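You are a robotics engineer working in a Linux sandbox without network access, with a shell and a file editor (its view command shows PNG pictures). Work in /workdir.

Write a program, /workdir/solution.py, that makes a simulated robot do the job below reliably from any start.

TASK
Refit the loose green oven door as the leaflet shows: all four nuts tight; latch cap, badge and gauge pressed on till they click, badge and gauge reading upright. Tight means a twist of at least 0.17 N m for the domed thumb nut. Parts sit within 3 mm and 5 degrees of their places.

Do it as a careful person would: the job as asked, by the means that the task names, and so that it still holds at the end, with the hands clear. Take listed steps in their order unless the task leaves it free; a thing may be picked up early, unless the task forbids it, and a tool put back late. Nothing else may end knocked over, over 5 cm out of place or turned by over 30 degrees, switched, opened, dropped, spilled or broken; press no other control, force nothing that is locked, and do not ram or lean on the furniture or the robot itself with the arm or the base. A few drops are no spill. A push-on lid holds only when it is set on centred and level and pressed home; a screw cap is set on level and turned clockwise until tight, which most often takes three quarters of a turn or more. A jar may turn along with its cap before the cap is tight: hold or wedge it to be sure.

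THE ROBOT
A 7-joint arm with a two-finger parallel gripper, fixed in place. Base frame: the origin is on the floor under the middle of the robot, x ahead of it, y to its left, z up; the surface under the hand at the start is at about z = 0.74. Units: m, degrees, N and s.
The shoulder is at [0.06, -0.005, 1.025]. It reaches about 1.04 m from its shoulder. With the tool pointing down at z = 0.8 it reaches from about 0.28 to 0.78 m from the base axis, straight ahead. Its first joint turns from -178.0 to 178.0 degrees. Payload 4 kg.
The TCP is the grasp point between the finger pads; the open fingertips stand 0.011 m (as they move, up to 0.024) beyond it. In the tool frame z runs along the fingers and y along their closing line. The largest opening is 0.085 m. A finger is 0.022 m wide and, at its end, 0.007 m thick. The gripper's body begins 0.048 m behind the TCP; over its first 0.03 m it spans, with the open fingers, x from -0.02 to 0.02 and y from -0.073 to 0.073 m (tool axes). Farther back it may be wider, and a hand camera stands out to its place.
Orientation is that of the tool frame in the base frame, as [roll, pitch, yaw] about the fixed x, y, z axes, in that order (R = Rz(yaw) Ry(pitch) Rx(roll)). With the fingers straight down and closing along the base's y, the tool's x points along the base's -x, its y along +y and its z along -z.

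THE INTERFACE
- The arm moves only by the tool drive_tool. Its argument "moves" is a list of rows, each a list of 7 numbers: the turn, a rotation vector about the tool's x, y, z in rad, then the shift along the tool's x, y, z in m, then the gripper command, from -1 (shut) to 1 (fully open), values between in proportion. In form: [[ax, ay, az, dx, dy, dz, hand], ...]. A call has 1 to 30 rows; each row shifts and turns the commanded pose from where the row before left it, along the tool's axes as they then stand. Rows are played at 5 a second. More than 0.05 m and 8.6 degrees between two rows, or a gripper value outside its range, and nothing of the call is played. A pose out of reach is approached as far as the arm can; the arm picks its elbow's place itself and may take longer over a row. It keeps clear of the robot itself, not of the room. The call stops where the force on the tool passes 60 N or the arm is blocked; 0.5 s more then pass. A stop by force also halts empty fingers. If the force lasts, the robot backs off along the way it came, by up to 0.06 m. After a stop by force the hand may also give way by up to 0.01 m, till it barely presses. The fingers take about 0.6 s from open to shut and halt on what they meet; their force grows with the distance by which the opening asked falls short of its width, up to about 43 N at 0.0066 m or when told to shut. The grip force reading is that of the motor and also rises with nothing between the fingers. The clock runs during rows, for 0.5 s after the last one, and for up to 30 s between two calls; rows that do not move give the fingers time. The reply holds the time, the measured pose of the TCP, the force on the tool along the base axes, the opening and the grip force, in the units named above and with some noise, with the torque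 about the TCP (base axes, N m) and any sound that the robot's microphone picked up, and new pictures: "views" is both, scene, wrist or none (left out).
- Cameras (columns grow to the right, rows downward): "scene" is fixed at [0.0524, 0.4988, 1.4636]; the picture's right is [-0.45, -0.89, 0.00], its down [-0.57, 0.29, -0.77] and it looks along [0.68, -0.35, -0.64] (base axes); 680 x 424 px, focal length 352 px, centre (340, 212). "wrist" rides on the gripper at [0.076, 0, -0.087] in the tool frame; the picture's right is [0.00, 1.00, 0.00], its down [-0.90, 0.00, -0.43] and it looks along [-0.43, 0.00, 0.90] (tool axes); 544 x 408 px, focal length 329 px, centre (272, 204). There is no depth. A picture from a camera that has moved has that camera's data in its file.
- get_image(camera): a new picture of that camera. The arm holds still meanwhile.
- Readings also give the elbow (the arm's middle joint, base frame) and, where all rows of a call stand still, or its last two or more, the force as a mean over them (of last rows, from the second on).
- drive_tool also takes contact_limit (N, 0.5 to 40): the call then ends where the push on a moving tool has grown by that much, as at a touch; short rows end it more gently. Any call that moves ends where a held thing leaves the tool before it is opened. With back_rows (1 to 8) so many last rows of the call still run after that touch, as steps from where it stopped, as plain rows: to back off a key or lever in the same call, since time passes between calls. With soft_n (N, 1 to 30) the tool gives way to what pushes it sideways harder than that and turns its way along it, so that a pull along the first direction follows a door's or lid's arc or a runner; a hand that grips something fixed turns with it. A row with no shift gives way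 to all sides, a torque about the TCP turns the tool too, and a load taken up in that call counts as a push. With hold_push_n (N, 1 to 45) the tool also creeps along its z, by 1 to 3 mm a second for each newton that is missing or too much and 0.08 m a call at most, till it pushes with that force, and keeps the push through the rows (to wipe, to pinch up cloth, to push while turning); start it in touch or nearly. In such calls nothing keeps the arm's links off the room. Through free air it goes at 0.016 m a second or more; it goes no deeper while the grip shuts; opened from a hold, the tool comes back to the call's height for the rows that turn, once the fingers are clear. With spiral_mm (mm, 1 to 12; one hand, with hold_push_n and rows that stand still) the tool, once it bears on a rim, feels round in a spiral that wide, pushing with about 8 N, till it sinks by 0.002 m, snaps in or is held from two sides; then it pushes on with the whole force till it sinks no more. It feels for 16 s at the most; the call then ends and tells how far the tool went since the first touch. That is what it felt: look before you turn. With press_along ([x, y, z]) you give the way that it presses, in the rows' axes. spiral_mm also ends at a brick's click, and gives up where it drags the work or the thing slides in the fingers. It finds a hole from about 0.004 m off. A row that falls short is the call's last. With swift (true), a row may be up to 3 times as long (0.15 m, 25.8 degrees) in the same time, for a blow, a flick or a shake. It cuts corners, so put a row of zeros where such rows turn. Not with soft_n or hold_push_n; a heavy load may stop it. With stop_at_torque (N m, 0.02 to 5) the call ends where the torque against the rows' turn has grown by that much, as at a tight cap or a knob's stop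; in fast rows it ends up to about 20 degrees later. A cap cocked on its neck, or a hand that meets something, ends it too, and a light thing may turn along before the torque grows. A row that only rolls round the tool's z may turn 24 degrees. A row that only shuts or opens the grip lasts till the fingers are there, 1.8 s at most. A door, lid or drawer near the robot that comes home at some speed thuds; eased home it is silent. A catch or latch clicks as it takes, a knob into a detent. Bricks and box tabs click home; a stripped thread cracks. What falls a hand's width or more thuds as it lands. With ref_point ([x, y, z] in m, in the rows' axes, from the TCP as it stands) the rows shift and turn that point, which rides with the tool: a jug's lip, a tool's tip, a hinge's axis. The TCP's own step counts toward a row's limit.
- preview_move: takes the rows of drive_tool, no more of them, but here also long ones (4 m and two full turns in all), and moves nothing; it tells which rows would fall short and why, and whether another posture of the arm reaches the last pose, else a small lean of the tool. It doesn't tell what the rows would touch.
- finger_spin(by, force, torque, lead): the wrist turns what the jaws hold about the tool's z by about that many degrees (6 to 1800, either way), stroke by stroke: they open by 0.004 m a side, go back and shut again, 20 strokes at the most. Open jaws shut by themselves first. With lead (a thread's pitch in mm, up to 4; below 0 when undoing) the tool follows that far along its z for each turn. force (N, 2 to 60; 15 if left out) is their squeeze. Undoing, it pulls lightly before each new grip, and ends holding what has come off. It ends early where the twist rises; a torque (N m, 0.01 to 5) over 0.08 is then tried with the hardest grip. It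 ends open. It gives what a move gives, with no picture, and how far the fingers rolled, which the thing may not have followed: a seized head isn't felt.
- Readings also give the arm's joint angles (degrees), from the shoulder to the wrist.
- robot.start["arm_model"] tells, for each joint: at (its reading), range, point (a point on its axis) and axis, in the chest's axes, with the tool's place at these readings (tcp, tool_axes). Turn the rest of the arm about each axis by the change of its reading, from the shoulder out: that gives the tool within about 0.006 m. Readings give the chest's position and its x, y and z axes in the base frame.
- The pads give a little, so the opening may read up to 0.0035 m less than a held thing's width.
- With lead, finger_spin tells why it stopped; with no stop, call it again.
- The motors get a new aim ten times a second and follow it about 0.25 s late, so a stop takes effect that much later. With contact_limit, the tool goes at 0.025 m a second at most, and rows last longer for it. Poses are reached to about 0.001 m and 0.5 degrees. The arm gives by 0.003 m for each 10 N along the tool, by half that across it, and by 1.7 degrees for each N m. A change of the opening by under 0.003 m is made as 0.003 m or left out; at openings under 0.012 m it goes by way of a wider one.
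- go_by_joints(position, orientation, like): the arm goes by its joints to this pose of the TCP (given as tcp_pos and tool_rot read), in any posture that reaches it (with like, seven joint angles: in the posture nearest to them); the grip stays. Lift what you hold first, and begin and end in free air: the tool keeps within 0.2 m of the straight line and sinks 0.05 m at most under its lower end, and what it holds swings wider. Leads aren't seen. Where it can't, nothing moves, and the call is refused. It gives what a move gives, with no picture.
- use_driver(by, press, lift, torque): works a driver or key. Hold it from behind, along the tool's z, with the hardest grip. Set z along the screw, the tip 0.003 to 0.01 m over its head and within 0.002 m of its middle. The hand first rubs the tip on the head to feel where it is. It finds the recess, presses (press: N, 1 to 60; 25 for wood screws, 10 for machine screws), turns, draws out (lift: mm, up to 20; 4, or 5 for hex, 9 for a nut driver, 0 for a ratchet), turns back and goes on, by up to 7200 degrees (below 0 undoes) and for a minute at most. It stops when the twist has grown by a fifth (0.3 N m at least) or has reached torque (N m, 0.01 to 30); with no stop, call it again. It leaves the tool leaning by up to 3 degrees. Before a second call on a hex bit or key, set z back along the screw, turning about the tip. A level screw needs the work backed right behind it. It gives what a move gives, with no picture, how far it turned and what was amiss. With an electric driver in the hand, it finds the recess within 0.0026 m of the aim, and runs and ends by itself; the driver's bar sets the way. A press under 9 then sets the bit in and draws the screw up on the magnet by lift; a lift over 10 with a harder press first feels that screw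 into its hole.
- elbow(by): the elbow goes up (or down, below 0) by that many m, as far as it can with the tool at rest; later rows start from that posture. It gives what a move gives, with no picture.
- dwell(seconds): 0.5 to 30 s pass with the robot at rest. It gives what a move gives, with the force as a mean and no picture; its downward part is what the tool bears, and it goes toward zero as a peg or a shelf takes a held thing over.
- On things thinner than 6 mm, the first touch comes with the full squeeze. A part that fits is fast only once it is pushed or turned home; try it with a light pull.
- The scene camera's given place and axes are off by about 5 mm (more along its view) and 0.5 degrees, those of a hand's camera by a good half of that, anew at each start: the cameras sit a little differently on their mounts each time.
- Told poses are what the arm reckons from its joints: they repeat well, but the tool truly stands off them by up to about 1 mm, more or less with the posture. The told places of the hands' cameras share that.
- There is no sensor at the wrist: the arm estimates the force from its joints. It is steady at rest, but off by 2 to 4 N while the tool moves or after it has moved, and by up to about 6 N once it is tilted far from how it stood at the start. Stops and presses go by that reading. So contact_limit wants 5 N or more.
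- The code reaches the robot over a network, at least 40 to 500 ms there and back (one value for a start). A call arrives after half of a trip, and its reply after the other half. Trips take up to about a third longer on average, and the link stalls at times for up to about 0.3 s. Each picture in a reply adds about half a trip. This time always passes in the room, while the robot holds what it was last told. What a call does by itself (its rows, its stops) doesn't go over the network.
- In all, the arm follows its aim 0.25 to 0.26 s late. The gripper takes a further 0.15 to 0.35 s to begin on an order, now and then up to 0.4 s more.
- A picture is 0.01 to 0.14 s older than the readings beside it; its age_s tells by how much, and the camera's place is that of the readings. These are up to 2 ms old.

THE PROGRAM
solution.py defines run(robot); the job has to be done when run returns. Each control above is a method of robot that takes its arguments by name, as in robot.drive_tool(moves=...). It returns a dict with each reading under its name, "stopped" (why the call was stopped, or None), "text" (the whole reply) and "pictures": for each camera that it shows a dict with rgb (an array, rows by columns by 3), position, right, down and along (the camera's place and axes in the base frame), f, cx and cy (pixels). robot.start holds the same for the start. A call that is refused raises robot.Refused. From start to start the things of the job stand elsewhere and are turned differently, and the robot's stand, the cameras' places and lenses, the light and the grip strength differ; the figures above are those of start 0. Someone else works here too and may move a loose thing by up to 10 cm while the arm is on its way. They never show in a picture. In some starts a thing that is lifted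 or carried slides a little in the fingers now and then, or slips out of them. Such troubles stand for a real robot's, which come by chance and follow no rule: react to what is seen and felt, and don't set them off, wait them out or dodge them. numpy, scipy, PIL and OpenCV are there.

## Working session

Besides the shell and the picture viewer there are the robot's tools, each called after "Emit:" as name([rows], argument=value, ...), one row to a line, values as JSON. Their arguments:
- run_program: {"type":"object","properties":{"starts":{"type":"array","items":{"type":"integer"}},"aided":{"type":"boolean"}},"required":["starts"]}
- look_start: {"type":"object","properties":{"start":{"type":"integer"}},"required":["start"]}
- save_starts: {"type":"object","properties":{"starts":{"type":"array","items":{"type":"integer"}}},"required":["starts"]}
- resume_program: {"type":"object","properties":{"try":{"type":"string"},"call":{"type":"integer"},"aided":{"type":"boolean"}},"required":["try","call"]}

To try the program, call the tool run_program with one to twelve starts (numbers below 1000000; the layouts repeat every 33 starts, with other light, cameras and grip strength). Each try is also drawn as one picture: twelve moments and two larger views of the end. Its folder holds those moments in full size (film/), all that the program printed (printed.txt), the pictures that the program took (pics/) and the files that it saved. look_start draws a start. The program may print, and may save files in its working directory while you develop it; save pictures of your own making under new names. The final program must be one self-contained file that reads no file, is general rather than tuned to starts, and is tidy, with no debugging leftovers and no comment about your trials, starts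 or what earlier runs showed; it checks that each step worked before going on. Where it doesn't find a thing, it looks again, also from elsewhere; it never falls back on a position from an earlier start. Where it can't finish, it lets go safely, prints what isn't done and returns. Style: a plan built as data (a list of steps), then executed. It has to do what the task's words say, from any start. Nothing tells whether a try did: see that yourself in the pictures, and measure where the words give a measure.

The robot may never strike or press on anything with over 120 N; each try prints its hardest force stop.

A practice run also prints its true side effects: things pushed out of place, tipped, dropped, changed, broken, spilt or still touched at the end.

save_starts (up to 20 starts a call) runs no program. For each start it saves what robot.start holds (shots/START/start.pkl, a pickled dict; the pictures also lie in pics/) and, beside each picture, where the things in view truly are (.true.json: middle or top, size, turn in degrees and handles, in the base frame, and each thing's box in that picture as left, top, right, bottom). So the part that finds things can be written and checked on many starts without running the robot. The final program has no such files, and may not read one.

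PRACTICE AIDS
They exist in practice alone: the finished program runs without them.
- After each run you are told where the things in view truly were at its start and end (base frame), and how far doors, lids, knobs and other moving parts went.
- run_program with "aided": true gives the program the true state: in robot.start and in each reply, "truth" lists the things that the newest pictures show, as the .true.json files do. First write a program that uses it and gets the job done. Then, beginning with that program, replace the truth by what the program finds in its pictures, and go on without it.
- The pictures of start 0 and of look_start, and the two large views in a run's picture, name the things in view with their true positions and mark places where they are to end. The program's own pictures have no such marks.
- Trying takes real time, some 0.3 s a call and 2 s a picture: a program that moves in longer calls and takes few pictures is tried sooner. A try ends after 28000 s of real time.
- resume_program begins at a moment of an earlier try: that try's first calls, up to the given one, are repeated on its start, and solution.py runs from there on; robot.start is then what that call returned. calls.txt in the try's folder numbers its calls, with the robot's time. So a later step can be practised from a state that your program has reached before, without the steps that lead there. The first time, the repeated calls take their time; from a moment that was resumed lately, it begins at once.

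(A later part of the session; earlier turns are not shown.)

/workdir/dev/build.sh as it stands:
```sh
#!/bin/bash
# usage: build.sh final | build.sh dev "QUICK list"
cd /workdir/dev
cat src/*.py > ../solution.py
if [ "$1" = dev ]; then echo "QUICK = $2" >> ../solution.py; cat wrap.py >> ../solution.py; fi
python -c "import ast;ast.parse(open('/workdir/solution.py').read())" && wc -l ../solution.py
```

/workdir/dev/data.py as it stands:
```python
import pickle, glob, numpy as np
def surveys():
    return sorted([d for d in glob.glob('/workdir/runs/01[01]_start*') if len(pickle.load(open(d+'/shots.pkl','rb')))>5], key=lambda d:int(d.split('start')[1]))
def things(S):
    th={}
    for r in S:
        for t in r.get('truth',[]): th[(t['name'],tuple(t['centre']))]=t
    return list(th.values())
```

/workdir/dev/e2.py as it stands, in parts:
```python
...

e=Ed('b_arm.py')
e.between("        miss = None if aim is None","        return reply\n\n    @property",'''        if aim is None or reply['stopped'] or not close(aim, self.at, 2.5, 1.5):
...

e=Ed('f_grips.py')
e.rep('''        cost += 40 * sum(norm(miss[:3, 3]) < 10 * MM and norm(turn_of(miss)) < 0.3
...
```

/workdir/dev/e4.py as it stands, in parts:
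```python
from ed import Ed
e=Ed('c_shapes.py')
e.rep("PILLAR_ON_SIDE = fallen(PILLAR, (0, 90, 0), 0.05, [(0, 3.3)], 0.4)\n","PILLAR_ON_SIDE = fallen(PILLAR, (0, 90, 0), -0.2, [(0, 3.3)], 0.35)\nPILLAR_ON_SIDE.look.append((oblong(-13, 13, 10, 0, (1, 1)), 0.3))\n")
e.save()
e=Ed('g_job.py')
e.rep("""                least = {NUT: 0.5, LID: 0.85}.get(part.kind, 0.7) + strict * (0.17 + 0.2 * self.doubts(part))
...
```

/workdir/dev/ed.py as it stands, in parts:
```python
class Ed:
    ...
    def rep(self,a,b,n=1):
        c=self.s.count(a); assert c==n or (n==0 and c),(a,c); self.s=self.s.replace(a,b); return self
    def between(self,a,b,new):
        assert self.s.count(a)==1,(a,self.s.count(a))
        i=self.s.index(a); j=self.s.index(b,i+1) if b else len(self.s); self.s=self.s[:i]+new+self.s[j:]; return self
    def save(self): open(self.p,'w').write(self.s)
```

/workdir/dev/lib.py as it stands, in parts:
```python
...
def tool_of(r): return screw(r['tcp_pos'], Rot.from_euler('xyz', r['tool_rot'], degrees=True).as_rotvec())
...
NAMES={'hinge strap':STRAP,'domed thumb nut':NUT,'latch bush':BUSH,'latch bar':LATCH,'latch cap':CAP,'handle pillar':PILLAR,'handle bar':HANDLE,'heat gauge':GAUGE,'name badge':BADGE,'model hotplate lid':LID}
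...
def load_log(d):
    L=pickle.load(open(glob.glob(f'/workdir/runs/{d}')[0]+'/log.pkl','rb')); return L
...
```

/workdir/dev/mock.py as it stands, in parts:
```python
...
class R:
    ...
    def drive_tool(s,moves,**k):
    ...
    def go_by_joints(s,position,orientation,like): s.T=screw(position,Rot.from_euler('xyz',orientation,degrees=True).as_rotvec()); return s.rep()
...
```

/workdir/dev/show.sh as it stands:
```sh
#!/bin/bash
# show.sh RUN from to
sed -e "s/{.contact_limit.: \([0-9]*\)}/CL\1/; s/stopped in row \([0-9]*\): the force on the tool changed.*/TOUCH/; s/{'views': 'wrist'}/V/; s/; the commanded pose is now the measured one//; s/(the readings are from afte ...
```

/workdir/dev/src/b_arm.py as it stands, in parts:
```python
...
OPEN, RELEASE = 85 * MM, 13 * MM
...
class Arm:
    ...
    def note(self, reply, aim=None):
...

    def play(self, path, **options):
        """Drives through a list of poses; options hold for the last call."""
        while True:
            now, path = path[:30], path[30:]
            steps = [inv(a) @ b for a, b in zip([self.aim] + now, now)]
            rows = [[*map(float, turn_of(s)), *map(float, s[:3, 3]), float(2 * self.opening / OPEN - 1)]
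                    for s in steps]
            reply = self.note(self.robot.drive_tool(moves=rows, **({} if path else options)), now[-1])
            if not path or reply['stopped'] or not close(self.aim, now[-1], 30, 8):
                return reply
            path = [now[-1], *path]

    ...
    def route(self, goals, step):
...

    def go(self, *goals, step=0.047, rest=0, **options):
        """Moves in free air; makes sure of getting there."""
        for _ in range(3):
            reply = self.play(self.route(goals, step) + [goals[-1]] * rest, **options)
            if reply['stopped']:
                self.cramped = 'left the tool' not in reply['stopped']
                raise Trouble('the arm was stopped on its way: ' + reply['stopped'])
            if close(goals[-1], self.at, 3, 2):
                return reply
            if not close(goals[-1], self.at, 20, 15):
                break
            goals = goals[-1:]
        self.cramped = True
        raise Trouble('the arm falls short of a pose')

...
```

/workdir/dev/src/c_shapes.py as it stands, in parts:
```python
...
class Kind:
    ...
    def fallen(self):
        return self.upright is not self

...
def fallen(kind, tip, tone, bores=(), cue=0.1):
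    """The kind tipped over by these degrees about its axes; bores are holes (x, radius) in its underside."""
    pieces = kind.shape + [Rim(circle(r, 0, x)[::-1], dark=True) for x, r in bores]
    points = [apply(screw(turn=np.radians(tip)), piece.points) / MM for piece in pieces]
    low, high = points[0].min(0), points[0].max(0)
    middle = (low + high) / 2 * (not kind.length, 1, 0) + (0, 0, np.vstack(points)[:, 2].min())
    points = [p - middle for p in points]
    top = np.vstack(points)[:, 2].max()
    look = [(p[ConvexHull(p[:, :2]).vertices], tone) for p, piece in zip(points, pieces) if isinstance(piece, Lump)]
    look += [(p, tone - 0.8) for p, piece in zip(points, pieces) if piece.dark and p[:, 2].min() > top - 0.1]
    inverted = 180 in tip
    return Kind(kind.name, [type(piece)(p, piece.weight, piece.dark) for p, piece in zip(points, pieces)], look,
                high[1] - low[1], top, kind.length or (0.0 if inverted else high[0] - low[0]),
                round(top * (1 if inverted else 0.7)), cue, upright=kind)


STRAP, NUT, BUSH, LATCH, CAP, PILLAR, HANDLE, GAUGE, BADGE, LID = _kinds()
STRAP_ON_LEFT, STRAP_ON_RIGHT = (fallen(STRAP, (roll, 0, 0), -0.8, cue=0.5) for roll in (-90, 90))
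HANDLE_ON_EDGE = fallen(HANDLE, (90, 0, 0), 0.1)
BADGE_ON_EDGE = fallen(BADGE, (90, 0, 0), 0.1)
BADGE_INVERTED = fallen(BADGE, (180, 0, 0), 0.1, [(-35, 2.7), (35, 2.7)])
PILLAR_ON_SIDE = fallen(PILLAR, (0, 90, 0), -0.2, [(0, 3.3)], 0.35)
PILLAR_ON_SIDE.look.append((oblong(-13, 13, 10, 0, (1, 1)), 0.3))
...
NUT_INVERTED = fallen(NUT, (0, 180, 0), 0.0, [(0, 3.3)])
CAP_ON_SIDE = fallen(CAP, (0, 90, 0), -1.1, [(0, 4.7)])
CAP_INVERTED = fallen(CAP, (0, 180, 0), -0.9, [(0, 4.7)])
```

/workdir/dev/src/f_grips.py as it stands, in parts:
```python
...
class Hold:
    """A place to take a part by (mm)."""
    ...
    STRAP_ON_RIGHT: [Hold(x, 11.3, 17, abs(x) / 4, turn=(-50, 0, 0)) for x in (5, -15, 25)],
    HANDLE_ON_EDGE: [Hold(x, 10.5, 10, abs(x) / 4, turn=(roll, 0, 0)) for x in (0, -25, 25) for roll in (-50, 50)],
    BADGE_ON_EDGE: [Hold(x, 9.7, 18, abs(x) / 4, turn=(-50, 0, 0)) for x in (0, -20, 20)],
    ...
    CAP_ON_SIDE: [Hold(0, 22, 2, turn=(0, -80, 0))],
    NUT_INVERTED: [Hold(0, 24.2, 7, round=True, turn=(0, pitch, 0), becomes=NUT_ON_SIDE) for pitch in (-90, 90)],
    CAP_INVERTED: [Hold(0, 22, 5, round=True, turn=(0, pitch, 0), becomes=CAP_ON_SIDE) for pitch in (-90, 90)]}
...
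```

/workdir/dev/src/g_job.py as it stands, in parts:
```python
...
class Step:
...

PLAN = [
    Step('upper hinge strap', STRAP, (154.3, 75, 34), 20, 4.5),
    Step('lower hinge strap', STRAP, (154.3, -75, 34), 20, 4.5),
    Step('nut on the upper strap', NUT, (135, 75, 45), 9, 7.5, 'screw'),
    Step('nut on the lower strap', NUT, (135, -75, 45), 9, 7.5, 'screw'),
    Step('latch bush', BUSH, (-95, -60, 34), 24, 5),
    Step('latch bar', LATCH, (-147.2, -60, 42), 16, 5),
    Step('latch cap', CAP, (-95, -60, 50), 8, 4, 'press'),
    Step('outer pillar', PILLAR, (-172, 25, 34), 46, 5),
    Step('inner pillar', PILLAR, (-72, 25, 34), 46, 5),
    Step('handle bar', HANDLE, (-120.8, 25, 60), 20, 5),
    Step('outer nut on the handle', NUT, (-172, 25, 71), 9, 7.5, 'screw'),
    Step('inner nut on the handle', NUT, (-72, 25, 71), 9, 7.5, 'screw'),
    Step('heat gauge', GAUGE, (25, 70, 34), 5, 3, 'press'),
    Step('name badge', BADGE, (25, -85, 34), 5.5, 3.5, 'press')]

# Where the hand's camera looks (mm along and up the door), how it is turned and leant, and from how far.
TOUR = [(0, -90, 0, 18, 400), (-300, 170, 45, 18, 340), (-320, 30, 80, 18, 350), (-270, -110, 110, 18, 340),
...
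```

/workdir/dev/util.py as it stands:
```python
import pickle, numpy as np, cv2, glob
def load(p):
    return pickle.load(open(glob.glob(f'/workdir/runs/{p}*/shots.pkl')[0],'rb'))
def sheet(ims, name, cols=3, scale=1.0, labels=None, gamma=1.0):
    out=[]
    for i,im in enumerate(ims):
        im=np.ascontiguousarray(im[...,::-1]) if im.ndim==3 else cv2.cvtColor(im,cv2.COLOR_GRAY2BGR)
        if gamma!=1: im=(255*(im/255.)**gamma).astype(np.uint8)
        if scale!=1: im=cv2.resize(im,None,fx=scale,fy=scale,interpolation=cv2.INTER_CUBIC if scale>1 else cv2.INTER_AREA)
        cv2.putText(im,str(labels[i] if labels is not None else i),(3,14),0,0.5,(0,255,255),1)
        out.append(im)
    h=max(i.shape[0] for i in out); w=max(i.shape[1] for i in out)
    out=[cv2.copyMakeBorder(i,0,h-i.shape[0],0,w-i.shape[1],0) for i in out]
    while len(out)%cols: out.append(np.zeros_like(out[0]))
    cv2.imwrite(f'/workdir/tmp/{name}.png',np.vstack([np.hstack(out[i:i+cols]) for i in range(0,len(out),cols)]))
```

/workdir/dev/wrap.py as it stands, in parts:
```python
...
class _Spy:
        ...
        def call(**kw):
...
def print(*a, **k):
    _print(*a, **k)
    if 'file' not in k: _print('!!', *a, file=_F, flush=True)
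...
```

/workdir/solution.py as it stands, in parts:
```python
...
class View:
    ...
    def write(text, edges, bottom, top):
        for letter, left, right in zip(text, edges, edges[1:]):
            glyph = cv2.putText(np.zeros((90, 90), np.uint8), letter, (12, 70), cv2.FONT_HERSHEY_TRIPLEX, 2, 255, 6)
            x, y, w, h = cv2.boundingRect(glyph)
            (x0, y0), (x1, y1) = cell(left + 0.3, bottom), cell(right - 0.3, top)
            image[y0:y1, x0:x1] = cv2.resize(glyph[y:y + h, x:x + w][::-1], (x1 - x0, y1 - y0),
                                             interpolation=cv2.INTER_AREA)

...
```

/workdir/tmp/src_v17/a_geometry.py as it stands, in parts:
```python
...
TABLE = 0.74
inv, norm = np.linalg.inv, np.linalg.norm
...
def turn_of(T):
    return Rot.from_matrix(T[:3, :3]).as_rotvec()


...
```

```bash
cd /workdir/dev; cat exp4.py; cat > /tmp/sl.py <<'EOF'
import sys,glob,pickle,os; sys.path.insert(0,'/workdir/dev')
from lib import *
for d in sorted(glob.glob('/workdir/runs/0*_start*')):
    if not os.path.exists(d+'/log.pkl') or int(os.path.basename(d)[:3])<10: continue
    try: L=pickle.load(open(d+'/log.pkl','rb'))
    except Exception as ex: continue
    for i,e in enumerate(L):
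        if i and 'left the tool' in (e['reply'].get('stopped') or '') and e.get('step') is not None:
            st=PLAN[e['step']]; p=np.array(e['reply']['tcp_pos']); res=None
            for f in L[i+1:i+14]:
                c=[t for t in f['reply'].get('truth',[]) or [] if NAMES.get(t['name']) is st.kind and norm(np.array(t['centre'][:2])-p[:2])<0.16]
                if c: res=min(c,key=lambda t:norm(np.array(t['centre'][:2])-p[:2])); break
            print(os.path.basename(d),i,st.kind.name,'h %.0f'%((p[2]-TABLE)*1000),res and ('tilt %d z %.3f d %.0f'%(res['tilt'],res['centre'][2],1000*norm(np.array(res['centre'][:2])-p[:2]))))
EOF
python /tmp/sl.py
```

```text
# ======== sabotage experiment
import random
_NAMES={'hinge strap':STRAP,'domed thumb nut':NUT,'latch bush':BUSH,'latch bar':LATCH,'latch cap':CAP,'handle pillar':PILLAR,'handle bar':HANDLE,'heat gauge':GAUGE,'name badge':BADGE}
_FORM = {v: k for k, v in list(globals().items()) if isinstance(v, Kind)}
_rec, _find, _put = Job.recognise, Job.find, Job.put_down
def _truth(job, part):
    T = [t for t in job.arm.reply.get('truth', []) if _NAMES.get(t['name']) is part.kind.upright]
    t = min(T, key=lambda t: norm(np.array(t['centre'][:2]) - part.pose[:2, 3]), default=None)
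    return t and 'true tilt %d z %d off %.1f' % (t['tilt'], t['foot_top_z'][0] * 1000 - 740, norm(np.array(t['centre'][:2]) - part.pose[:2, 3]) * 1000)
def _new_rec(self, part, views, kinds, yaws):
    before, T = part.kind, part.pose; ok = _rec(self, part, views, kinds, yaws)
    _LOG[-1]['rec'] = (_FORM[before], T, _FORM[part.kind], part.pose, len(kinds) > 1 or len(views) > 1, ok, len(views))
    if part.tumbled or ok < 1: _say('   REC', len(views), _FORM[before], '->', _FORM[part.kind], '%.2f' % ok, _truth(self, part))
    return ok
def _new_find(self, wanted, views, box, strict):
    n = len(self.loose); _find(self, wanted, views, box, strict)
    if self.tumbled or strict: _say('   FIND', strict, [(_FORM[p.kind], round(p.score, 2), p.on_door, _truth(self, p)) for p in self.loose[n:] if strict or p.tumbled])
def _new_put(self):
    part, g = self.held, self.grip; k = part.kind; _put(self)
    _say('   PUT', _FORM[k], '->', _FORM[part.kind], 'grip tilt %.0f' % np.degrees(norm(tilt_and_yaw(g.tool)[0])), 'end tilt %.0f' % np.degrees(norm(tilt_and_yaw(self.arm.at)[0])), 'door' if part.on_door else 'table')
Job.recognise, Job.find, Job.put_down = _new_rec, _new_find, _new_put
def _sabotage(job, step, mode, rng):
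    def spots(part, obstacles):
        door = mode == 'door' or rng.random() < 0.15
        P = grid(job.bench, (-170, 170, -110, 110) if door else (-400, 400, -170, 260), 15, DOOR_TOP * door).reshape(-1, 3)
        if not door: P = P[job.over_table(P)]
        ob = obstacles[obstacles[:, 2] > P[0, 2] + 0.003]
        P = P[(cKDTree(ob[:, :2]).query(P[:, :2])[0] > 0.028) & (norm((P - SHOULDER)[:, :2], axis=1) < 0.68)]
        return P[rng.sample(range(len(P)), min(5, len(P)))]
    kind = step.kind
    side = {NUT: NUT_ON_SIDE, CAP: CAP_ON_SIDE, PILLAR: PILLAR_ON_SIDE, BUSH: BUSH_ON_SIDE}.get(kind)
    stages = [(kind, HOLDS[kind])] if mode == 'door' else [(kind, [Hold(0, HOLDS[kind][0].width, 7 if kind is PILLAR else 1.5, round=True, turn=(0, p, 0), becomes=side) for p in (90, -90)])]
    if mode == 'inv': stages.append((side, [Hold(2, HOLDS[kind][0].width, 2, turn=(0, 88, 0), becomes={NUT: NUT_INVERTED, CAP: CAP_INVERTED}[kind])]))
    part = max([p for p in job.loose if p.kind is kind], key=lambda p: p.score)
    for k, holds in stages:
        keep = HOLDS[k]; HOLDS[k] = holds
        try: grip = job.line_up(part, step)
        finally: HOLDS[k] = keep
        if not grip or not grip.hold.width or not job.grasp(part, grip): return _say('   SAB no grip')
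        job.resting_places = spots
        try: job.put_down()
        finally: del job.resting_places
    job.suspect(part); job.lose(part, part.pose[:3, 3] + (rng.uniform(-.03, .03), rng.uniform(-.03, .03), 0))
    _say('   SAB done', mode)
def _run(robot):
    job = Job(robot); job.find_door(); job.survey(); rng = random.Random(int(job.door[0, 3] * 1e5))
    for k, modes in ((0, ['door', 'door', None]), (2, ['side', 'inv']), (4, ['side', None]), (5, [None]), (6, ['side', 'side', 'inv', 'inv', 'door']), (7, ['side'])):
        step = job.step = PLAN[k]; mode = rng.choice(modes)
        if (k == 2 and PLAN[0] not in job.fitted) or (k in (5, 6, 9) and PLAN[k - 1] not in job.fitted): continue
        _say('==== SAB', k, mode)
        try:
            if mode: _sabotage(job, step, mode, rng)
        except (Trouble, robot.Refused, ValueError) as e:
            _say('   SAB trouble', e)
            try: job.free_hand()
            except Trouble as e: _say('   SAB trouble', e)
        try: job.carry_out(step)
        except Trouble as e: print('FAILED', k, mode, e); job.held = None; job.lost_at = None
    job.withdraw()
013_start104 122 pillar h 128 tilt 90 z 0.750 d 26
013_start104 322 pillar h 214 None
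013_start109 122 latch bar h 120 tilt 0 z 0.757 d 20
013_start109 235 nut h 119 tilt 0 z 0.749 d 15
013_start114 247 latch cap h 182 None
013_start117 54 nut h 96 tilt 0 z 0.749 d 21
013_start117 181 nut h 121 tilt 0 z 0.749 d 45
014_start135 60 nut h 74 tilt 0 z 0.783 d 93
015_start172 86 nut h 106 tilt 0 z 0.800 d 55
015_start172 267 badge h 130 tilt 0 z 0.745 d 29
015_start172 278 badge h 132 tilt 180 z 0.745 d 82
015_start172 290 badge h 132 tilt 90 z 0.754 d 41
015_start177 127 latch bar h 120 tilt 0 z 0.757 d 31
015_start177 192 pillar h 130 tilt 90 z 0.750 d 35
015_start183 137 latch bar h 120 tilt 0 z 0.791 d 7
015_start184 192 nut h 121 tilt 0 z 0.749 d 6
024_start215 233 pillar h 122 tilt 90 z 0.784 d 33
024_start216 137 latch cap h 27 tilt 180 z 0.747 d 18
024_start219 23 hinge strap h 94 tilt 0 z 0.751 d 70
024_start219 52 nut h 124 tilt 0 z 0.783 d 44
024_start223 67 nut h 104 tilt 0 z 0.749 d 8
024_start223 107 latch bar h 121 tilt 0 z 0.757 d 27
025_start304 144 pillar h 126 tilt 0 z 0.787 d 70
025_start304 181 nut h 105 tilt 90 z 0.752 d 64
025_start304 260 gauge h 109 tilt 0 z 0.749 d 73
025_start306 192 nut h 120 tilt 0 z 0.795 d 102
025_start306 226 nut h 120 tilt 0 z 0.749 d 43
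025_start306 257 gauge h 133 tilt 0 z 0.749 d 53
025_start306 347 badge h 124 None
025_start310 141 pillar h 126 tilt 0 z 0.787 d 96
025_start310 260 badge h 129 tilt 180 z 0.745 d 37
025_start310 280 badge h 289 None
025_start310 313 badge h 127 tilt 0 z 0.745 d 3
025_start316 119 latch bush h 98 tilt 180 z 0.744 d 55
```

```bash
cd /workdir/dev; ./show.sh 025_start310 259 316 140 | grep -v "^     print\|fit check"
```

```text
  #259 1363s shut_on 1 uvz -296.6 87.9 25.8 F 2 0 1 w 28.0 J 72 70 1 38 -1 72 -82  
  #260 1365s travel 24V uvz -279.9 77.5 129.0 F 1 0 1 w 0.0 J 71 61 0 39 0 80 -74 stopped in row 5: the held thing left the tool {stopped in
!! name badge: the arm was stopped on its way: stopped in row 5: the held thing left the tool
  #261 1366s let_go 1 uvz -280.0 77.5 129.1 F 1 0 1 w 12.8 J 71 61 0 39 0 80 -74  
  #262 1368s let_go 4 uvz -280.3 77.7 169.0 F 2 1 0 w 12.8 J 71 60 0 34 0 86 -74  
  #263 1370s travel 5V uvz -273.0 87.8 231.7 F 1 -1 1 w 85.1 J 76 53 4 39 10 83 -64  
  #264 1373s travel 10V uvz -285.0 88.5 231.9 F 2 0 1 w 85.1 J 65 47 -14 51 11 69 -5  
  #265 1376s travel 10V uvz -291.8 78.5 230.9 F 1 0 2 w 85.1 J 57 55 -31 39 13 82 56  
  #266 1384s travel elbow{by: 0.2} uvz -292.4 78.3 231.2 F 0 -1 1 w 85.1 J 58 54 -25 39 8 82 58  {out of reach approached as far as the arm 
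  #267 1390s travel 25V uvz -293.2 97.8 94.3 F 2 0 1 w 85.1 J 70 63 8 40 -14 74 -111  
  #268 1394s travel 13V uvz -302.8 104.8 95.3 F 2 0 1 w 85.1 J 69 68 -2 28 -3 82 -37  
  #269 1397s travel 13V uvz -321.5 94.4 92.6 F 2 0 -1 w 85.1 J 74 69 -6 28 11 82 35  
  #270 1401s travel 13V uvz -322.0 84.7 95.8 F 1 0 0 w 85.1 J 73 64 -14 40 20 74 109  
     rec 0.32 0.32 0.15 0.14 0.49 0.48
  #271 1404s travel 7 uvz -339.1 67.0 69.0 F 1 0 0 w 85.1 J 91 64 2 53 37 65 78  
  #272 1406s grasp 4 uvz -339.5 66.0 67.7 F 1 -2 0 w 46.4 J 91 64 2 53 37 65 77  
  #273 1408s grasp 8CL10 uvz -338.8 66.5 27.5 F 1 -1 0 w 46.4 J 91 68 3 53 37 62 76  
  #274 1410s shut_on 1 uvz -338.9 66.7 28.0 F 1 0 1 w 28.0 J 91 68 3 53 37 62 76  
  #275 1419s travel 23 uvz -345.5 -116.9 102.3 F 0 1 0 w 28.0 J 64 65 -32 139 175 90 -151  {out of reach approached as far as the arm can: r
  #276 1420s travel 1 uvz -345.7 -117.0 101.2 F 0 0 2 w 28.0 J 64 65 -31 139 175 90 -152  {out of reach approached as far as the arm can: ro
  #277 1421s travel 1 uvz -345.8 -116.9 99.4 F 2 0 1 w 28.0 J 65 65 -30 139 175 90 -153  {out of reach approached as far as the arm can: row
!! name badge: the arm falls short of a pose
  #278 1423s travel 2 uvz -345.6 -116.9 149.2 F 1 0 0 w 28.0 J 61 56 -37 141 170 83 -150  
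  #279 1428s travel 10 uvz -197.4 -25.8 360.2 F 1 0 0 w 28.0 J 84 37 40 50 157 -100 -138  
  #280 1432s travel 12 uvz -258.6 -62.2 288.7 F 1 1 0 w 0.0 J 102 17 40 100 149 -42 -136 stopped in row 6: the held thing left the tool {out
!! name badge: the arm was stopped on its way: stopped in row 6: the held thing left the tool
  #281 1434s let_go 1 uvz -258.6 -62.0 288.5 F 1 1 0 w 12.8 J 102 17 40 100 149 -42 -136  
  #282 1436s let_go 4 uvz -252.0 -69.6 326.1 F 2 0 1 w 12.8 J 86 12 19 97 163 -45 -148  
  #283 1438s travel 2 uvz -252.1 -69.7 376.4 F 1 0 -1 w 84.8 J 87 10 20 90 166 -53 -151  
  #284 1441s travel 6 uvz -244.0 -65.0 359.8 F -1 -1 1 w 84.8 J 88 33 29 54 165 -96 -124  
  #285 1454s travel go_by_joints uvz -164.4 -152.7 350.3 F 2 0 0 w 84.8 J 64 8 -7 91 1 71 -1  
  #286 1457s travel 9V uvz -255.0 -44.2 231.2 F 1 -2 0 w 84.8 J 84 33 6 77 10 64 -69  
  #287 1460s travel 10V uvz -268.1 -44.4 232.2 F 1 0 1 w 84.8 J 65 30 -15 84 10 54 -7  
  #288 1463s travel 10V uvz -274.1 -55.6 231.3 F 1 1 1 w 84.8 J 49 37 -36 77 10 64 54  
  #289 1471s travel elbow{by: 0.2} uvz -274.2 -55.6 231.6 F 1 0 0 w 84.8 J 63 33 -10 77 -8 64 67  {out of reach approached as far as the arm
  #290 1477s travel 25V uvz -376.6 82.2 93.4 F 1 1 0 w 84.8 J 79 70 26 26 -32 84 -109  
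  #291 1481s travel 13V uvz -382.9 82.1 94.8 F 1 1 1 w 84.8 J 80 68 20 30 -23 78 -30  
  #292 1485s travel 13V uvz -401.3 71.3 94.0 F 2 1 1 w 84.8 J 85 68 17 29 -11 78 40  
  #293 1488s travel 13V uvz -402.3 65.3 93.9 F 2 0 2 w 84.8 J 84 70 7 25 1 81 116  
     rec 0.55 0.55 0.47 0.41 0.47 0.47
  #294 1494s travel 17V uvz -393.5 80.0 126.8 F 1 0 2 w 84.8 J 83 62 18 37 -19 72 18  
     rec 0.71
  #295 1496s travel 5V uvz -392.8 79.0 67.6 F 3 0 1 w 84.8 J 83 65 18 43 -21 65 20  
     rec 0.77
  #296 1498s grasp 4 uvz -393.2 78.1 67.5 F 3 0 1 w 45.6 J 84 65 18 43 -21 65 20  
  #297 1501s grasp 8CL10 uvz -393.0 78.9 27.4 F 2 0 1 w 45.6 J 83 68 18 44 -21 60 21  
  #298 1503s shut_on 1 uvz -392.8 78.9 27.4 F 1 0 0 w 28.0 J 83 68 17 44 -21 61 21  
  #299 1506s travel 6 uvz -389.8 -92.0 39.5 F 2 0 0 w 28.0 J 97 49 17 86 -21 38 19  
  #300 1508s put_down 5CL6 uvz -389.2 -90.9 30.7 F 1 0 0 w 28.0 J 96 50 16 86 -22 37 19 TOUCH
  #301 1509s let_go 1 uvz -389.4 -90.8 30.7 F 1 0 1 w 41.3 J 96 50 16 86 -22 37 19  
  #302 1511s let_go 5 uvz -387.1 -93.4 70.6 F 2 1 1 w 41.3 J 97 46 17 85 -20 41 18  
  #303 1516s travel 19V uvz -373.2 -86.0 93.4 F 1 0 1 w 85.1 J 104 52 43 77 -46 65 -85  
  #304 1518s travel elbow{by: 0.2} uvz -373.6 -86.2 93.4 F 1 1 1 w 85.1 J 95 48 24 77 -30 58 -95  {out of reach approached as far as the arm
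  #305 1522s travel 13V uvz -390.0 -73.2 93.8 F 2 2 1 w 85.1 J 86 57 7 55 -10 76 -32  
  #306 1525s travel 13V uvz -406.7 -87.7 94.2 F 1 1 0 w 84.8 J 88 57 -5 54 9 76 33  
  #307 1529s travel 13V uvz -395.2 -107.1 94.1 F 1 1 0 w 85.1 J 81 49 -21 76 28 57 97  
     rec 0.60 0.60 0.28 0.31 0.49 0.49
  #308 1535s travel 18V uvz -390.8 -89.7 125.8 F 1 -1 0 w 85.1 J 88 48 2 66 -1 66 4  
     rec 0.71
  #309 1537s travel 5V uvz -390.9 -89.6 65.9 F 2 1 0 w 85.1 J 88 52 1 69 -1 58 3  
     rec 0.73
  #310 1540s grasp 4 uvz -390.9 -89.6 65.9 F 2 1 0 w 46.1 J 88 52 1 70 -1 58 3  
  #311 1542s grasp 8CL10 uvz -391.7 -89.7 25.8 F 2 0 1 w 46.1 J 88 56 1 71 -1 54 3  
  #312 1544s shut_on 1 uvz -391.7 -89.7 26.1 F 1 1 1 w 28.0 J 88 56 1 71 -1 53 3  
  #313 1546s travel 15V uvz -389.3 -89.6 127.4 F 1 0 0 w 0.0 J 88 48 2 67 -2 66 4 stopped in row 4: the held thing left the tool {stopped in
!! name badge: the arm was stopped on its way: stopped in row 4: the held thing left the tool
  #314 1547s let_go 1 uvz -389.5 -89.5 127.8 F 1 1 0 w 12.8 J 88 48 2 66 -2 66 4  
  #315 1549s let_go 5 uvz -389.2 -89.9 167.7 F 1 0 0 w 12.8 J 88 46 2 63 -2 71 4  
  #316 1552s travel 10V uvz -385.1 -77.8 231.8 F 1 -1 0 w 85.1 J 103 40 21 66 -1 68 -60  
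```

```bash
cd /workdir/dev; cp -r src ../tmp/src_v18; python - <<'EOF'
import sys; sys.path.insert(0,'/workdir/dev')
from lib import *
cases=[]
for run,i in (('025_start310',274),('025_start306',362)):
    L=load_log(run); r=L[i]['reply']
    cases.append((list(map(float,r['tcp_pos'])),list(map(float,r['tool_rot'])),list(map(float,r['joint angles'])),L[i+1]['kw']['moves']))
open('/workdir/solution.py','w').write('''
import time
CASES=%r
def run(robot):
    for p,o,j,rows in CASES:
        try:
            r=robot.go_by_joints(position=[p[0],p[1],p[2]+0.1],orientation=o,like=j); print(r['joint angles'],j)
            t=time.time(); r=robot.preview_move(moves=rows); print(time.time()-t,{k:v for k,v in r.items()})
            t=time.time(); r=robot.preview_move(moves=rows[:8]); print(time.time()-t,{k:v for k,v in r.items()})
        except robot.Refused as e: print('refused',e)
'''%cases)
EOF
```

```text
(no output)
```

Emit:
run_program(starts=[310], aided=true)

```text
start 310: the program ran to its end; ended at 12 s after 6 calls; force stops 0; side effects: none; picture: runs/026_start310/film.png
truly, at the start (base frame, m): hinge strap middle [0.697, 0.274, 0.751], turned 37.0 degrees; hinge strap middle [0.79, 0.249, 0.751], turned 44.0 degrees; handle pillar middle [0.275, 0.73, 0.753], turned -158.0 degrees; handle pillar middle [0.136, 0.644, 0.753], turned 19.0 degrees; handle bar middle [0.279, 0.603, 0.745], turned 43.0 degrees; latch bush middle [0.173, 0.485, 0.744], turned 70.0 degrees; latch bar middle [0.201, 0.668, 0.757], turned -48.0 degrees; domed thumb nut middle [0.608, -0.004, 0.749], turned -175.0 degrees; domed thumb nut middle [0.511, 0.058, 0.749], turned -125.0 degrees; domed thumb nut middle [0.382, 0.181, 0.749], turned -4.0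 degrees; domed thumb nut middle [0.639, 0.057, 0.749], turned 12.0 degrees; latch cap middle [0.169, 0.549, 0.747], turned -54.0 degrees; name badge middle [0.343, 0.767, 0.745], turned 169.0 degrees; heat gauge middle [0.05, 0.535, 0.749], turned -22.0 degrees
truly, at the end (base frame, m): hinge strap middle [0.697, 0.274, 0.751], turned 37.0 degrees; hinge strap middle [0.79, 0.249, 0.751], turned 44.0 degrees; handle pillar middle [0.275, 0.73, 0.753], turned -158.0 degrees; handle pillar middle [0.136, 0.644, 0.753], turned 19.0 degrees; handle bar middle [0.279, 0.603, 0.745], turned 43.0 degrees; latch bush middle [0.173, 0.485, 0.744], turned 70.0 degrees; latch bar middle [0.201, 0.668, 0.757], turned -48.0 degrees; domed thumb nut middle [0.608, -0.004, 0.749], turned -175.0 degrees; domed thumb nut middle [0.511, 0.058, 0.749], turned -125.0 degrees; domed thumb nut middle [0.382, 0.181, 0.749], turned -4.0 degrees; domed thumb nut middle [0.639, 0.057, 0.749], turned 12.0 degrees; latch cap middle [0.169, 0.549, 0.747], turned -54.0 degrees; name badge middle [0.343, 0.767, 0.745], turned 169.0 degrees; heat gauge middle [0.05, 0.535, 0.749], turned -22.0 degrees; loose oven door middle [0.428, 0.385, 0.78], turned -45.0 degrees
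044, 0.044, 0.018], 'yaw': -22.0, 'tilt': 0, 'foot_top_z': [0.74, 0.758]}, {'name': 'loose oven door', 'centre': [0.428, 0.385, 0.78], 'size': [0.39, 0.27, 0.08], 'yaw': -45.0, 'tilt': 0, 'foot_top_z': [0.74, 0.82]}], 'pictures': {}}
0.8326382637023926 {'stopped': None, 'text': 'every row is in reach', 'every row is in reach': '', 'truth': [{'name': 'hinge strap', 'centre': [0.697, 0.274, 0.751], 'size': [0.138, 0.03, 0.022], 'yaw': 37.0, 'tilt': 0, 'foot_top_z': [0.74, 0.762]}, {'name': 'hinge strap', 'centre': [0.79, 0.249, 0.751], 'size': [0.138, 0.03, 0.022], 'yaw': 44.0, 'tilt': 0, 'foot_top_z': [0.74, 0.762]}, {'name': 'handle pillar', 'centre': [0.275, 0.73, 0.753], 'size': [0.02, 0.019, 0.026], 'yaw': -158.0, 'tilt': 0, 'foot_top_z': [0.74, 0.766]}, {'name': 'handle pillar', 'centre': [0.136, 0.644, 0.753], 'size': [0.02, 0.019, 0.026], 'yaw': 19.0, 'tilt': 0, 'foot_top_z': [0.74, 0.766]}, {'name': 'handle bar', 'centre': [0.279, 0.603, 0.745], 'size': [0.132, 0.02, 0.011], 'yaw': 43.0, 'tilt': 0, 'foot_top_z': [0.74, 0.751]}, {'name': 'latch bush', 'centre': [0.173, 0.485, 0.744], 'size': [0.022, 0.021, 0.008], 'yaw': 70.0, 'tilt': 0, 'foot_top_z': [0.74, 0.748]}, {'name': 'latch bar', 'centre': [0.201, 0.668, 0.757], 'size': [0.13, 0.016, 0.034], 'yaw': -48.0, 'tilt': 0, 'foot_top_z': [0.74, 0.774]}, {'name': 'domed thumb nut', 'centre': [0.608, -0.004, 0.749], 'size': [0.025, 0.024, 0.018], 'yaw': -175.0, 'tilt': 0, 'foot_top_z': [0.74, 0.758]}, {'name': 'domed thumb nut', 'centre': [0.511, 0.058, 0.749], 'size': [0.025, 0.024, 0.018], 'yaw': -125.0, 'tilt': 0, 'foot_top_z': [0.74, 0.758]}, {'name': 'domed thumb nut', 'centre': [0.382, 0.181, 0.749], 'size': [0.025, 0.024, 0.018], 'yaw': -4.0, 'tilt': 0, 'foot_top_z': [0.74, 0.758]}, {'name': 'domed thumb nut',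 'centre': [0.639, 0.057, 0.749], 'size': [0.025, 0.024, 0.018], 'yaw': 12.0, 'tilt': 0, 'foot_top_z': [0.74, 0.758]}, {'name': 'latch cap', 'centre': [0.169, 0.549, 0.747], 'size': [0.022, 0.022, 0.015], 'yaw': -54.0, 'tilt': 0, 'foot_top_z': [0.74, 0.755]}, {'name': 'name badge', 'centre': [0.343, 0.767, 0.745], 'size': [0.1, 0.028, 0.01], 'yaw': 169.0, 'tilt': 0, 'foot_top_z': [0.74, 0.75]}, {'name': 'heat gauge', 'centre': [0.05, 0.535, 0.749], 'size': [0.044, 0.044, 0.018], 'yaw': -22.0, 'tilt': 0, 'foot_top_z': [0.74, 0.758]}, {'name': 'loose oven door', 'centre': [0.428, 0.385, 0.78], 'size': [0.39, 0.27, 0.08], 'yaw': -45.0, 'tilt': 0, 'foot_top_z': [0.74, 0.82]}], 'pictures': {}}
```

```bash
cd /workdir; sed -e "s/'truth': .*//" runs/026_start310/printed.txt | cut -c1-900; cd dev; ./build.sh final
```

```text
[92.8, 60.4, 7.4, 50.4, 30.5, 69.1, 84.4] [91.1, 67.7, 2.7, 53.4, 37.4, 61.6, 75.7]
2.266557455062866 {'stopped': None, 'text': 'every row is in reach', 'every row is in reach': '', 
0.9902858734130859 {'stopped': None, 'text': 'every row is in reach', 'every row is in reach': '', 
[78.4, 43.8, 16.1, 80.2, -29.9, 70.3, -47.4] [81.0, 53.2, 20.5, 84.0, -38.8, 61.6, -37.9]
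2.7579505443573 {'stopped': None, 'text': 'every row is in reach', 'every row is in reach': '', 
0.8326382637023926 {'stopped': None, 'text': 'every row is in reach', 'every row is in reach': '', 
1646 ../solution.py
```

```bash
cd /workdir/dev; python - <<'EOF'
import sys; sys.path.insert(0,'/workdir/dev')
from lib import *
cases=[]
for run,i in (('025_start310',274),('025_start306',362)):
    L=load_log(run); r=L[i]['reply']
    down=tool_of(r)[:3,:3].T@(0,0,-0.1)
    cases.append((list(map(float,r['tcp_pos'])),list(map(float,r['tool_rot'])),list(map(float,r['joint angles'])),[[0,0,0,*map(float,down),-1]]+L[i+1]['kw']['moves']))
    print({k:v for k,v in L[i+1]['reply'].items() if 'reach' in k}, L[i+1]['reply']['tool_rot'])
open('/workdir/solution.py','w').write('''
import time
CASES=%r
def run(robot):
    for p,o,j,rows in CASES:
        try:
            r=robot.go_by_joints(position=[p[0],p[1],p[2]+0.1],orientation=o,like=j); print(r['joint angles'],j)
            t=time.time(); r=robot.preview_move(moves=rows); print(time.time()-t,{k:v for k,v in r.items() if k!='truth'})
            t=time.time(); r=robot.preview_move(moves=[[0,0,0,0,0,0.5,1],[1,0,0,0,0.5,0,1]]); print(time.time()-t,{k:v for k,v in r.items() if k!='truth'})
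        except robot.Refused as e: print('refused',e)
'''%cases)
EOF
```

```text
{'out of reach, approached as far as the arm can': 'row 23 (row 23: joint 5 at its end (1 is at the shoulder); short by 0.008 m and 0.0 degrees)'} [179.0, -69.8, 84.7]
{} [-176.4, -85.1, 101.2]
```

Emit:
run_program(starts=[310], aided=true)

```text
start 310: the program ran to its end; ended at 12 s after 6 calls; force stops 0; side effects: none; picture: runs/027_start310/film.png
truly, at the start (base frame, m): hinge strap middle [0.697, 0.274, 0.751], turned 37.0 degrees; hinge strap middle [0.79, 0.249, 0.751], turned 44.0 degrees; handle pillar middle [0.275, 0.73, 0.753], turned -158.0 degrees; handle pillar middle [0.136, 0.644, 0.753], turned 19.0 degrees; handle bar middle [0.279, 0.603, 0.745], turned 43.0 degrees; latch bush middle [0.173, 0.485, 0.744], turned 70.0 degrees; latch bar middle [0.201, 0.668, 0.757], turned -48.0 degrees; domed thumb nut middle [0.608, -0.004, 0.749], turned -175.0 degrees; domed thumb nut middle [0.511, 0.058, 0.749], turned -125.0 degrees; domed thumb nut middle [0.382, 0.181, 0.749], turned -4.0 degrees; domed thumb nut middle [0.639, 0.057, 0.749], turned 12.0 degrees; latch cap middle [0.169, 0.549, 0.747], turned -54.0 degrees; name badge middle [0.343, 0.767, 0.745], turned 169.0 degrees; heat gauge middle [0.05, 0.535, 0.749], turned -22.0 degrees
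truly, at the end (base frame, m): hinge strap middle [0.697, 0.274, 0.751], turned 37.0 degrees; hinge strap middle [0.79, 0.249, 0.751], turned 44.0 degrees; handle pillar middle [0.275, 0.73, 0.753], turned -158.0 degrees; handle pillar middle [0.136, 0.644, 0.753], turned 19.0 degrees; handle bar middle [0.279, 0.603, 0.745], turned 43.0 degrees; latch bush middle [0.173, 0.485, 0.744], turned 70.0 degrees; latch bar middle [0.201, 0.668, 0.757], turned -48.0 degrees; domed thumb nut middle [0.608, -0.004, 0.749], turned -175.0 degrees; domed thumb nut middle [0.511, 0.058, 0.749], turned -125.0 degrees; domed thumb nut middle [0.382, 0.181, 0.749], turned -4.0 degrees; domed thumb nut middle [0.639, 0.057, 0.749], turned 12.0 degrees; latch cap middle [0.169, 0.549, 0.747], turned -54.0 degrees; name badge middle [0.343, 0.767, 0.745], turned 169.0 degrees; heat gauge middle [0.05, 0.535, 0.749], turned -22.0 degrees; loose oven door middle [0.428, 0.385, 0.78], turned -45.0 degrees
[93.2, 60.4, 8.6, 50.3, 29.3, 69.0, 85.1] [91.1, 67.7, 2.7, 53.4, 37.4, 61.6, 75.7]
2.024665117263794 {'stopped': None, 'text': 'would fall short: row 24 (row 24: joint 5 at its end (1 is at the shoulder); short by 0.011 m and 0.0 degrees; another posture of the arm reaches the last pose)', 'would fall short': 'row 24 (row 24: joint 5 at its end (1 is at the shoulder); short by 0.011 m and 0.0 degrees; another posture of the arm reaches the last pose)', 'pictures': {}}
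2.0775437355041504 {'stopped': None, 'text': 'would fall short: row 1, 2 (row 1: joint 4 at its end (1 is at the shoulder); short by 0.129 m and 0.0 degrees; no clear posture reaches the last pose from here)', 'would fall short': 'row 1, 2 (row 1: joint 4 at its end (1 is at the shoulder); short by 0.129 m and 0.0 degrees; no clear posture reaches the last pose from here)', 'pictures': {}}
[78.4, 43.8, 15.7, 80.1, -29.5, 70.4, -47.8] [81.0, 53.2, 20.5, 84.0, -38.8, 61.6, -37.9]
1.3492047786712646 {'stopped': None, 'text': 'every row is in reach', 'every row is in reach': '', 'pictures': {}}
2.1215994358062744 {'stopped': None, 'text': "would fall short: row 2 (row 2: the arm would meet the robot's body; short by 0.354 m and 40.0 degrees; no clear posture reaches the last pose from here)", 'would fall short': "row 2 (row 2: the arm would meet the robot's body; short by 0.354 m and 40.0 degrees; no clear posture reaches the last pose from here)", 'pictures': {}}
```

```bash
cd /workdir/dev; cat ../runs/01[2-9]*/log.txt ../runs/02[0-5]*/log.txt 2>/dev/null | awk '/^     print/{h[int($2*20)/20]++} END{for(k in h)print k,h[k]}' | sort -n | tr '\n' ';'; echo; cat ed.py; cat > /tmp/e1.py <<'EOF'
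import sys; sys.path.insert(0,'/workdir/dev')
from ed import Ed
Ed('b_arm.py').rep('''    def play(self, path, **options):
        """Drives through a list of poses; options hold for the last call."""
        while True:
            now, path = path[:30], path[30:]
            steps = [inv(a) @ b for a, b in zip([self.aim] + now, now)]
            rows = [[*map(float, turn_of(s)), *map(float, s[:3, 3]), float(2 * self.opening / OPEN - 1)]
                    for s in steps]
            reply = self.note(self.robot.drive_tool(moves=rows, **({} if path else options)), now[-1])
''','''    def rows(self, path):
        steps = [inv(a) @ b for a, b in zip([self.aim] + path, path)]
        return [[*map(float, turn_of(s)), *map(float, s[:3, 3]), float(2 * self.opening / OPEN - 1)] for s in steps]

    def play(self, path, **options):
        """Drives through a list of poses; options hold for the last call."""
        while True:
            now, path = path[:30], path[30:]
            reply = self.note(self.robot.drive_tool(moves=self.rows(now), **({} if path else options)), now[-1])
''').rep('''    def go(self, *goals''','''    def can_follow(self, goals):
        """Asks the robot whether the whole way through these poses is in reach."""
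        try:
            path = self.route(goals, 0.047)
            return 'would fall short' not in self.robot.preview_move(moves=self.rows(path[::-1 - len(path) // 30][::-1]))
        except (Trouble, self.robot.Refused):
            return False

    def go(self, *goals''').save()

Ed('c_shapes.py').rep('''    look = [(p[ConvexHull(p[:, :2]).vertices], tone) for p, piece in zip(points, pieces) if isinstance(piece, Lump)]
''','''    look = [(p[ConvexHull(p[:, :2]).vertices], min(tone, -0.6) if piece.dark else tone)
            for p, piece in zip(points, pieces) if isinstance(piece, Lump)]
''').rep('''HANDLE_ON_EDGE =''','''LATCH_ON_LEFT, LATCH_ON_RIGHT = (fallen(LATCH, (roll, 0, 0), -0.05) for roll in (-90, 90))
HANDLE_ON_EDGE =''').rep('''PILLAR_ON_SIDE = fallen''','''GAUGE_ON_SIDE = fallen(GAUGE, (0, 90, 0), 0.0, cue=0.5)
GAUGE_INVERTED = fallen(GAUGE, (0, 180, 0), 0.0)
PILLAR_ON_SIDE = fallen''').rep('''CAP_INVERTED = fallen(CAP, (0, 180, 0), -0.9, [(0, 4.7)])
''','''CAP_INVERTED = fallen(CAP, (0, 180, 0), -0.9, [(0, 4.7)])
PRINTED = GAUGE, BADGE
''').save()

Ed('f_grips.py').rep('''    HANDLE_ON_EDGE:''','''    LATCH_ON_LEFT: [Hold(x, 8, 7, turn=(55, 0, 0)) for x in (-20, 28)],
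    LATCH_ON_RIGHT: [Hold(x, 8, 7, turn=(-55, 0, 0)) for x in (-20, 28)],
    HANDLE_ON_EDGE:''').rep('''    NUT_INVERTED:''','''    GAUGE_ON_SIDE: [Hold(0, 44, 12, turn=(0, -65, 0))],
    GAUGE_INVERTED: [Hold(0, 44, 3, round=True, turn=(0, pitch, 0), becomes=GAUGE_ON_SIDE) for pitch in (-90, 90)],
    NUT_INVERTED:''').save()

e=Ed('g_job.py')
e.between('PLAN = [','# Where the hand','''PLAN = [
    Step('upper hinge strap', STRAP, (154.3, 75, 34), 20, 5.5),
    Step('lower hinge strap', STRAP, (154.3, -75, 34), 20, 5.5),
    Step('nut on the upper strap', NUT, (135, 75, 45), 10, 9, 'screw'),
    Step('nut on the lower strap', NUT, (135, -75, 45), 10, 9, 'screw'),
    Step('latch bush', BUSH, (-95, -60, 34), 24, 6),
    Step('latch bar', LATCH, (-147.2, -60, 42), 16, 6),
    Step('latch cap', CAP, (-95, -60, 50), 8, 6, 'press'),
    Step('outer pillar', PILLAR, (-172, 25, 34), 46, 6),
    Step('inner pillar', PILLAR, (-72, 25, 34), 46, 6),
    Step('handle bar', HANDLE, (-120.8, 25, 60), 20, 6),
    Step('outer nut on the handle', NUT, (-172, 25, 71), 9, 8.2, 'screw'),
    Step('inner nut on the handle', NUT, (-72, 25, 71), 9, 8.2, 'screw'),
    Step('heat gauge', GAUGE, (25, 70, 34), 5, 4.4, 'press'),
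    Step('name badge', BADGE, (25, -85, 34), 5.5, 4.8, 'press')]

''')
e.save()
EOF
python /tmp/e1.py; grep -n "PLAN = " -A18 src/g_job.py | tail -6
```

```text
0.05 1;0.1 1;0.15 6;0.2 6;0.25 2;0.55 3;0.6 2;0.7 6;0.75 153;0.8 66;0.85 80;0.9 7;
class Ed:
    def __init__(self,p): self.p='/workdir/dev/src/'+p; self.s=open(self.p).read()
    def rep(self,a,b,n=1):
        c=self.s.count(a); assert c==n or (n==0 and c),(a,c); self.s=self.s.replace(a,b); return self
    def between(self,a,b,new):
        assert self.s.count(a)==1,(a,self.s.count(a))
        i=self.s.index(a); j=self.s.index(b,i+1) if b else len(self.s); self.s=self.s[:i]+new+self.s[j:]; return self
    def save(self): open(self.p,'w').write(self.s)
26-    Step('heat gauge', GAUGE, (25, 70, 34), 5, 4.4, 'press'),
27-    Step('name badge', BADGE, (25, -85, 34), 5.5, 4.8, 'press')]
28-
29-# Where the hand's camera looks (mm along and up the door), how it is turned and leant, and from how far.
30-TOUR = [(0, -90, 0, 18, 400), (-300, 170, 45, 18, 340), (-320, 30, 80, 18, 350), (-270, -110, 110, 18, 340),
31-        (-100, -40, 110, 15, 240), (-60, -110, 40, 15, 250), (70, 20, -30, 15, 240), (100, -100, -110, 15, 240),
```

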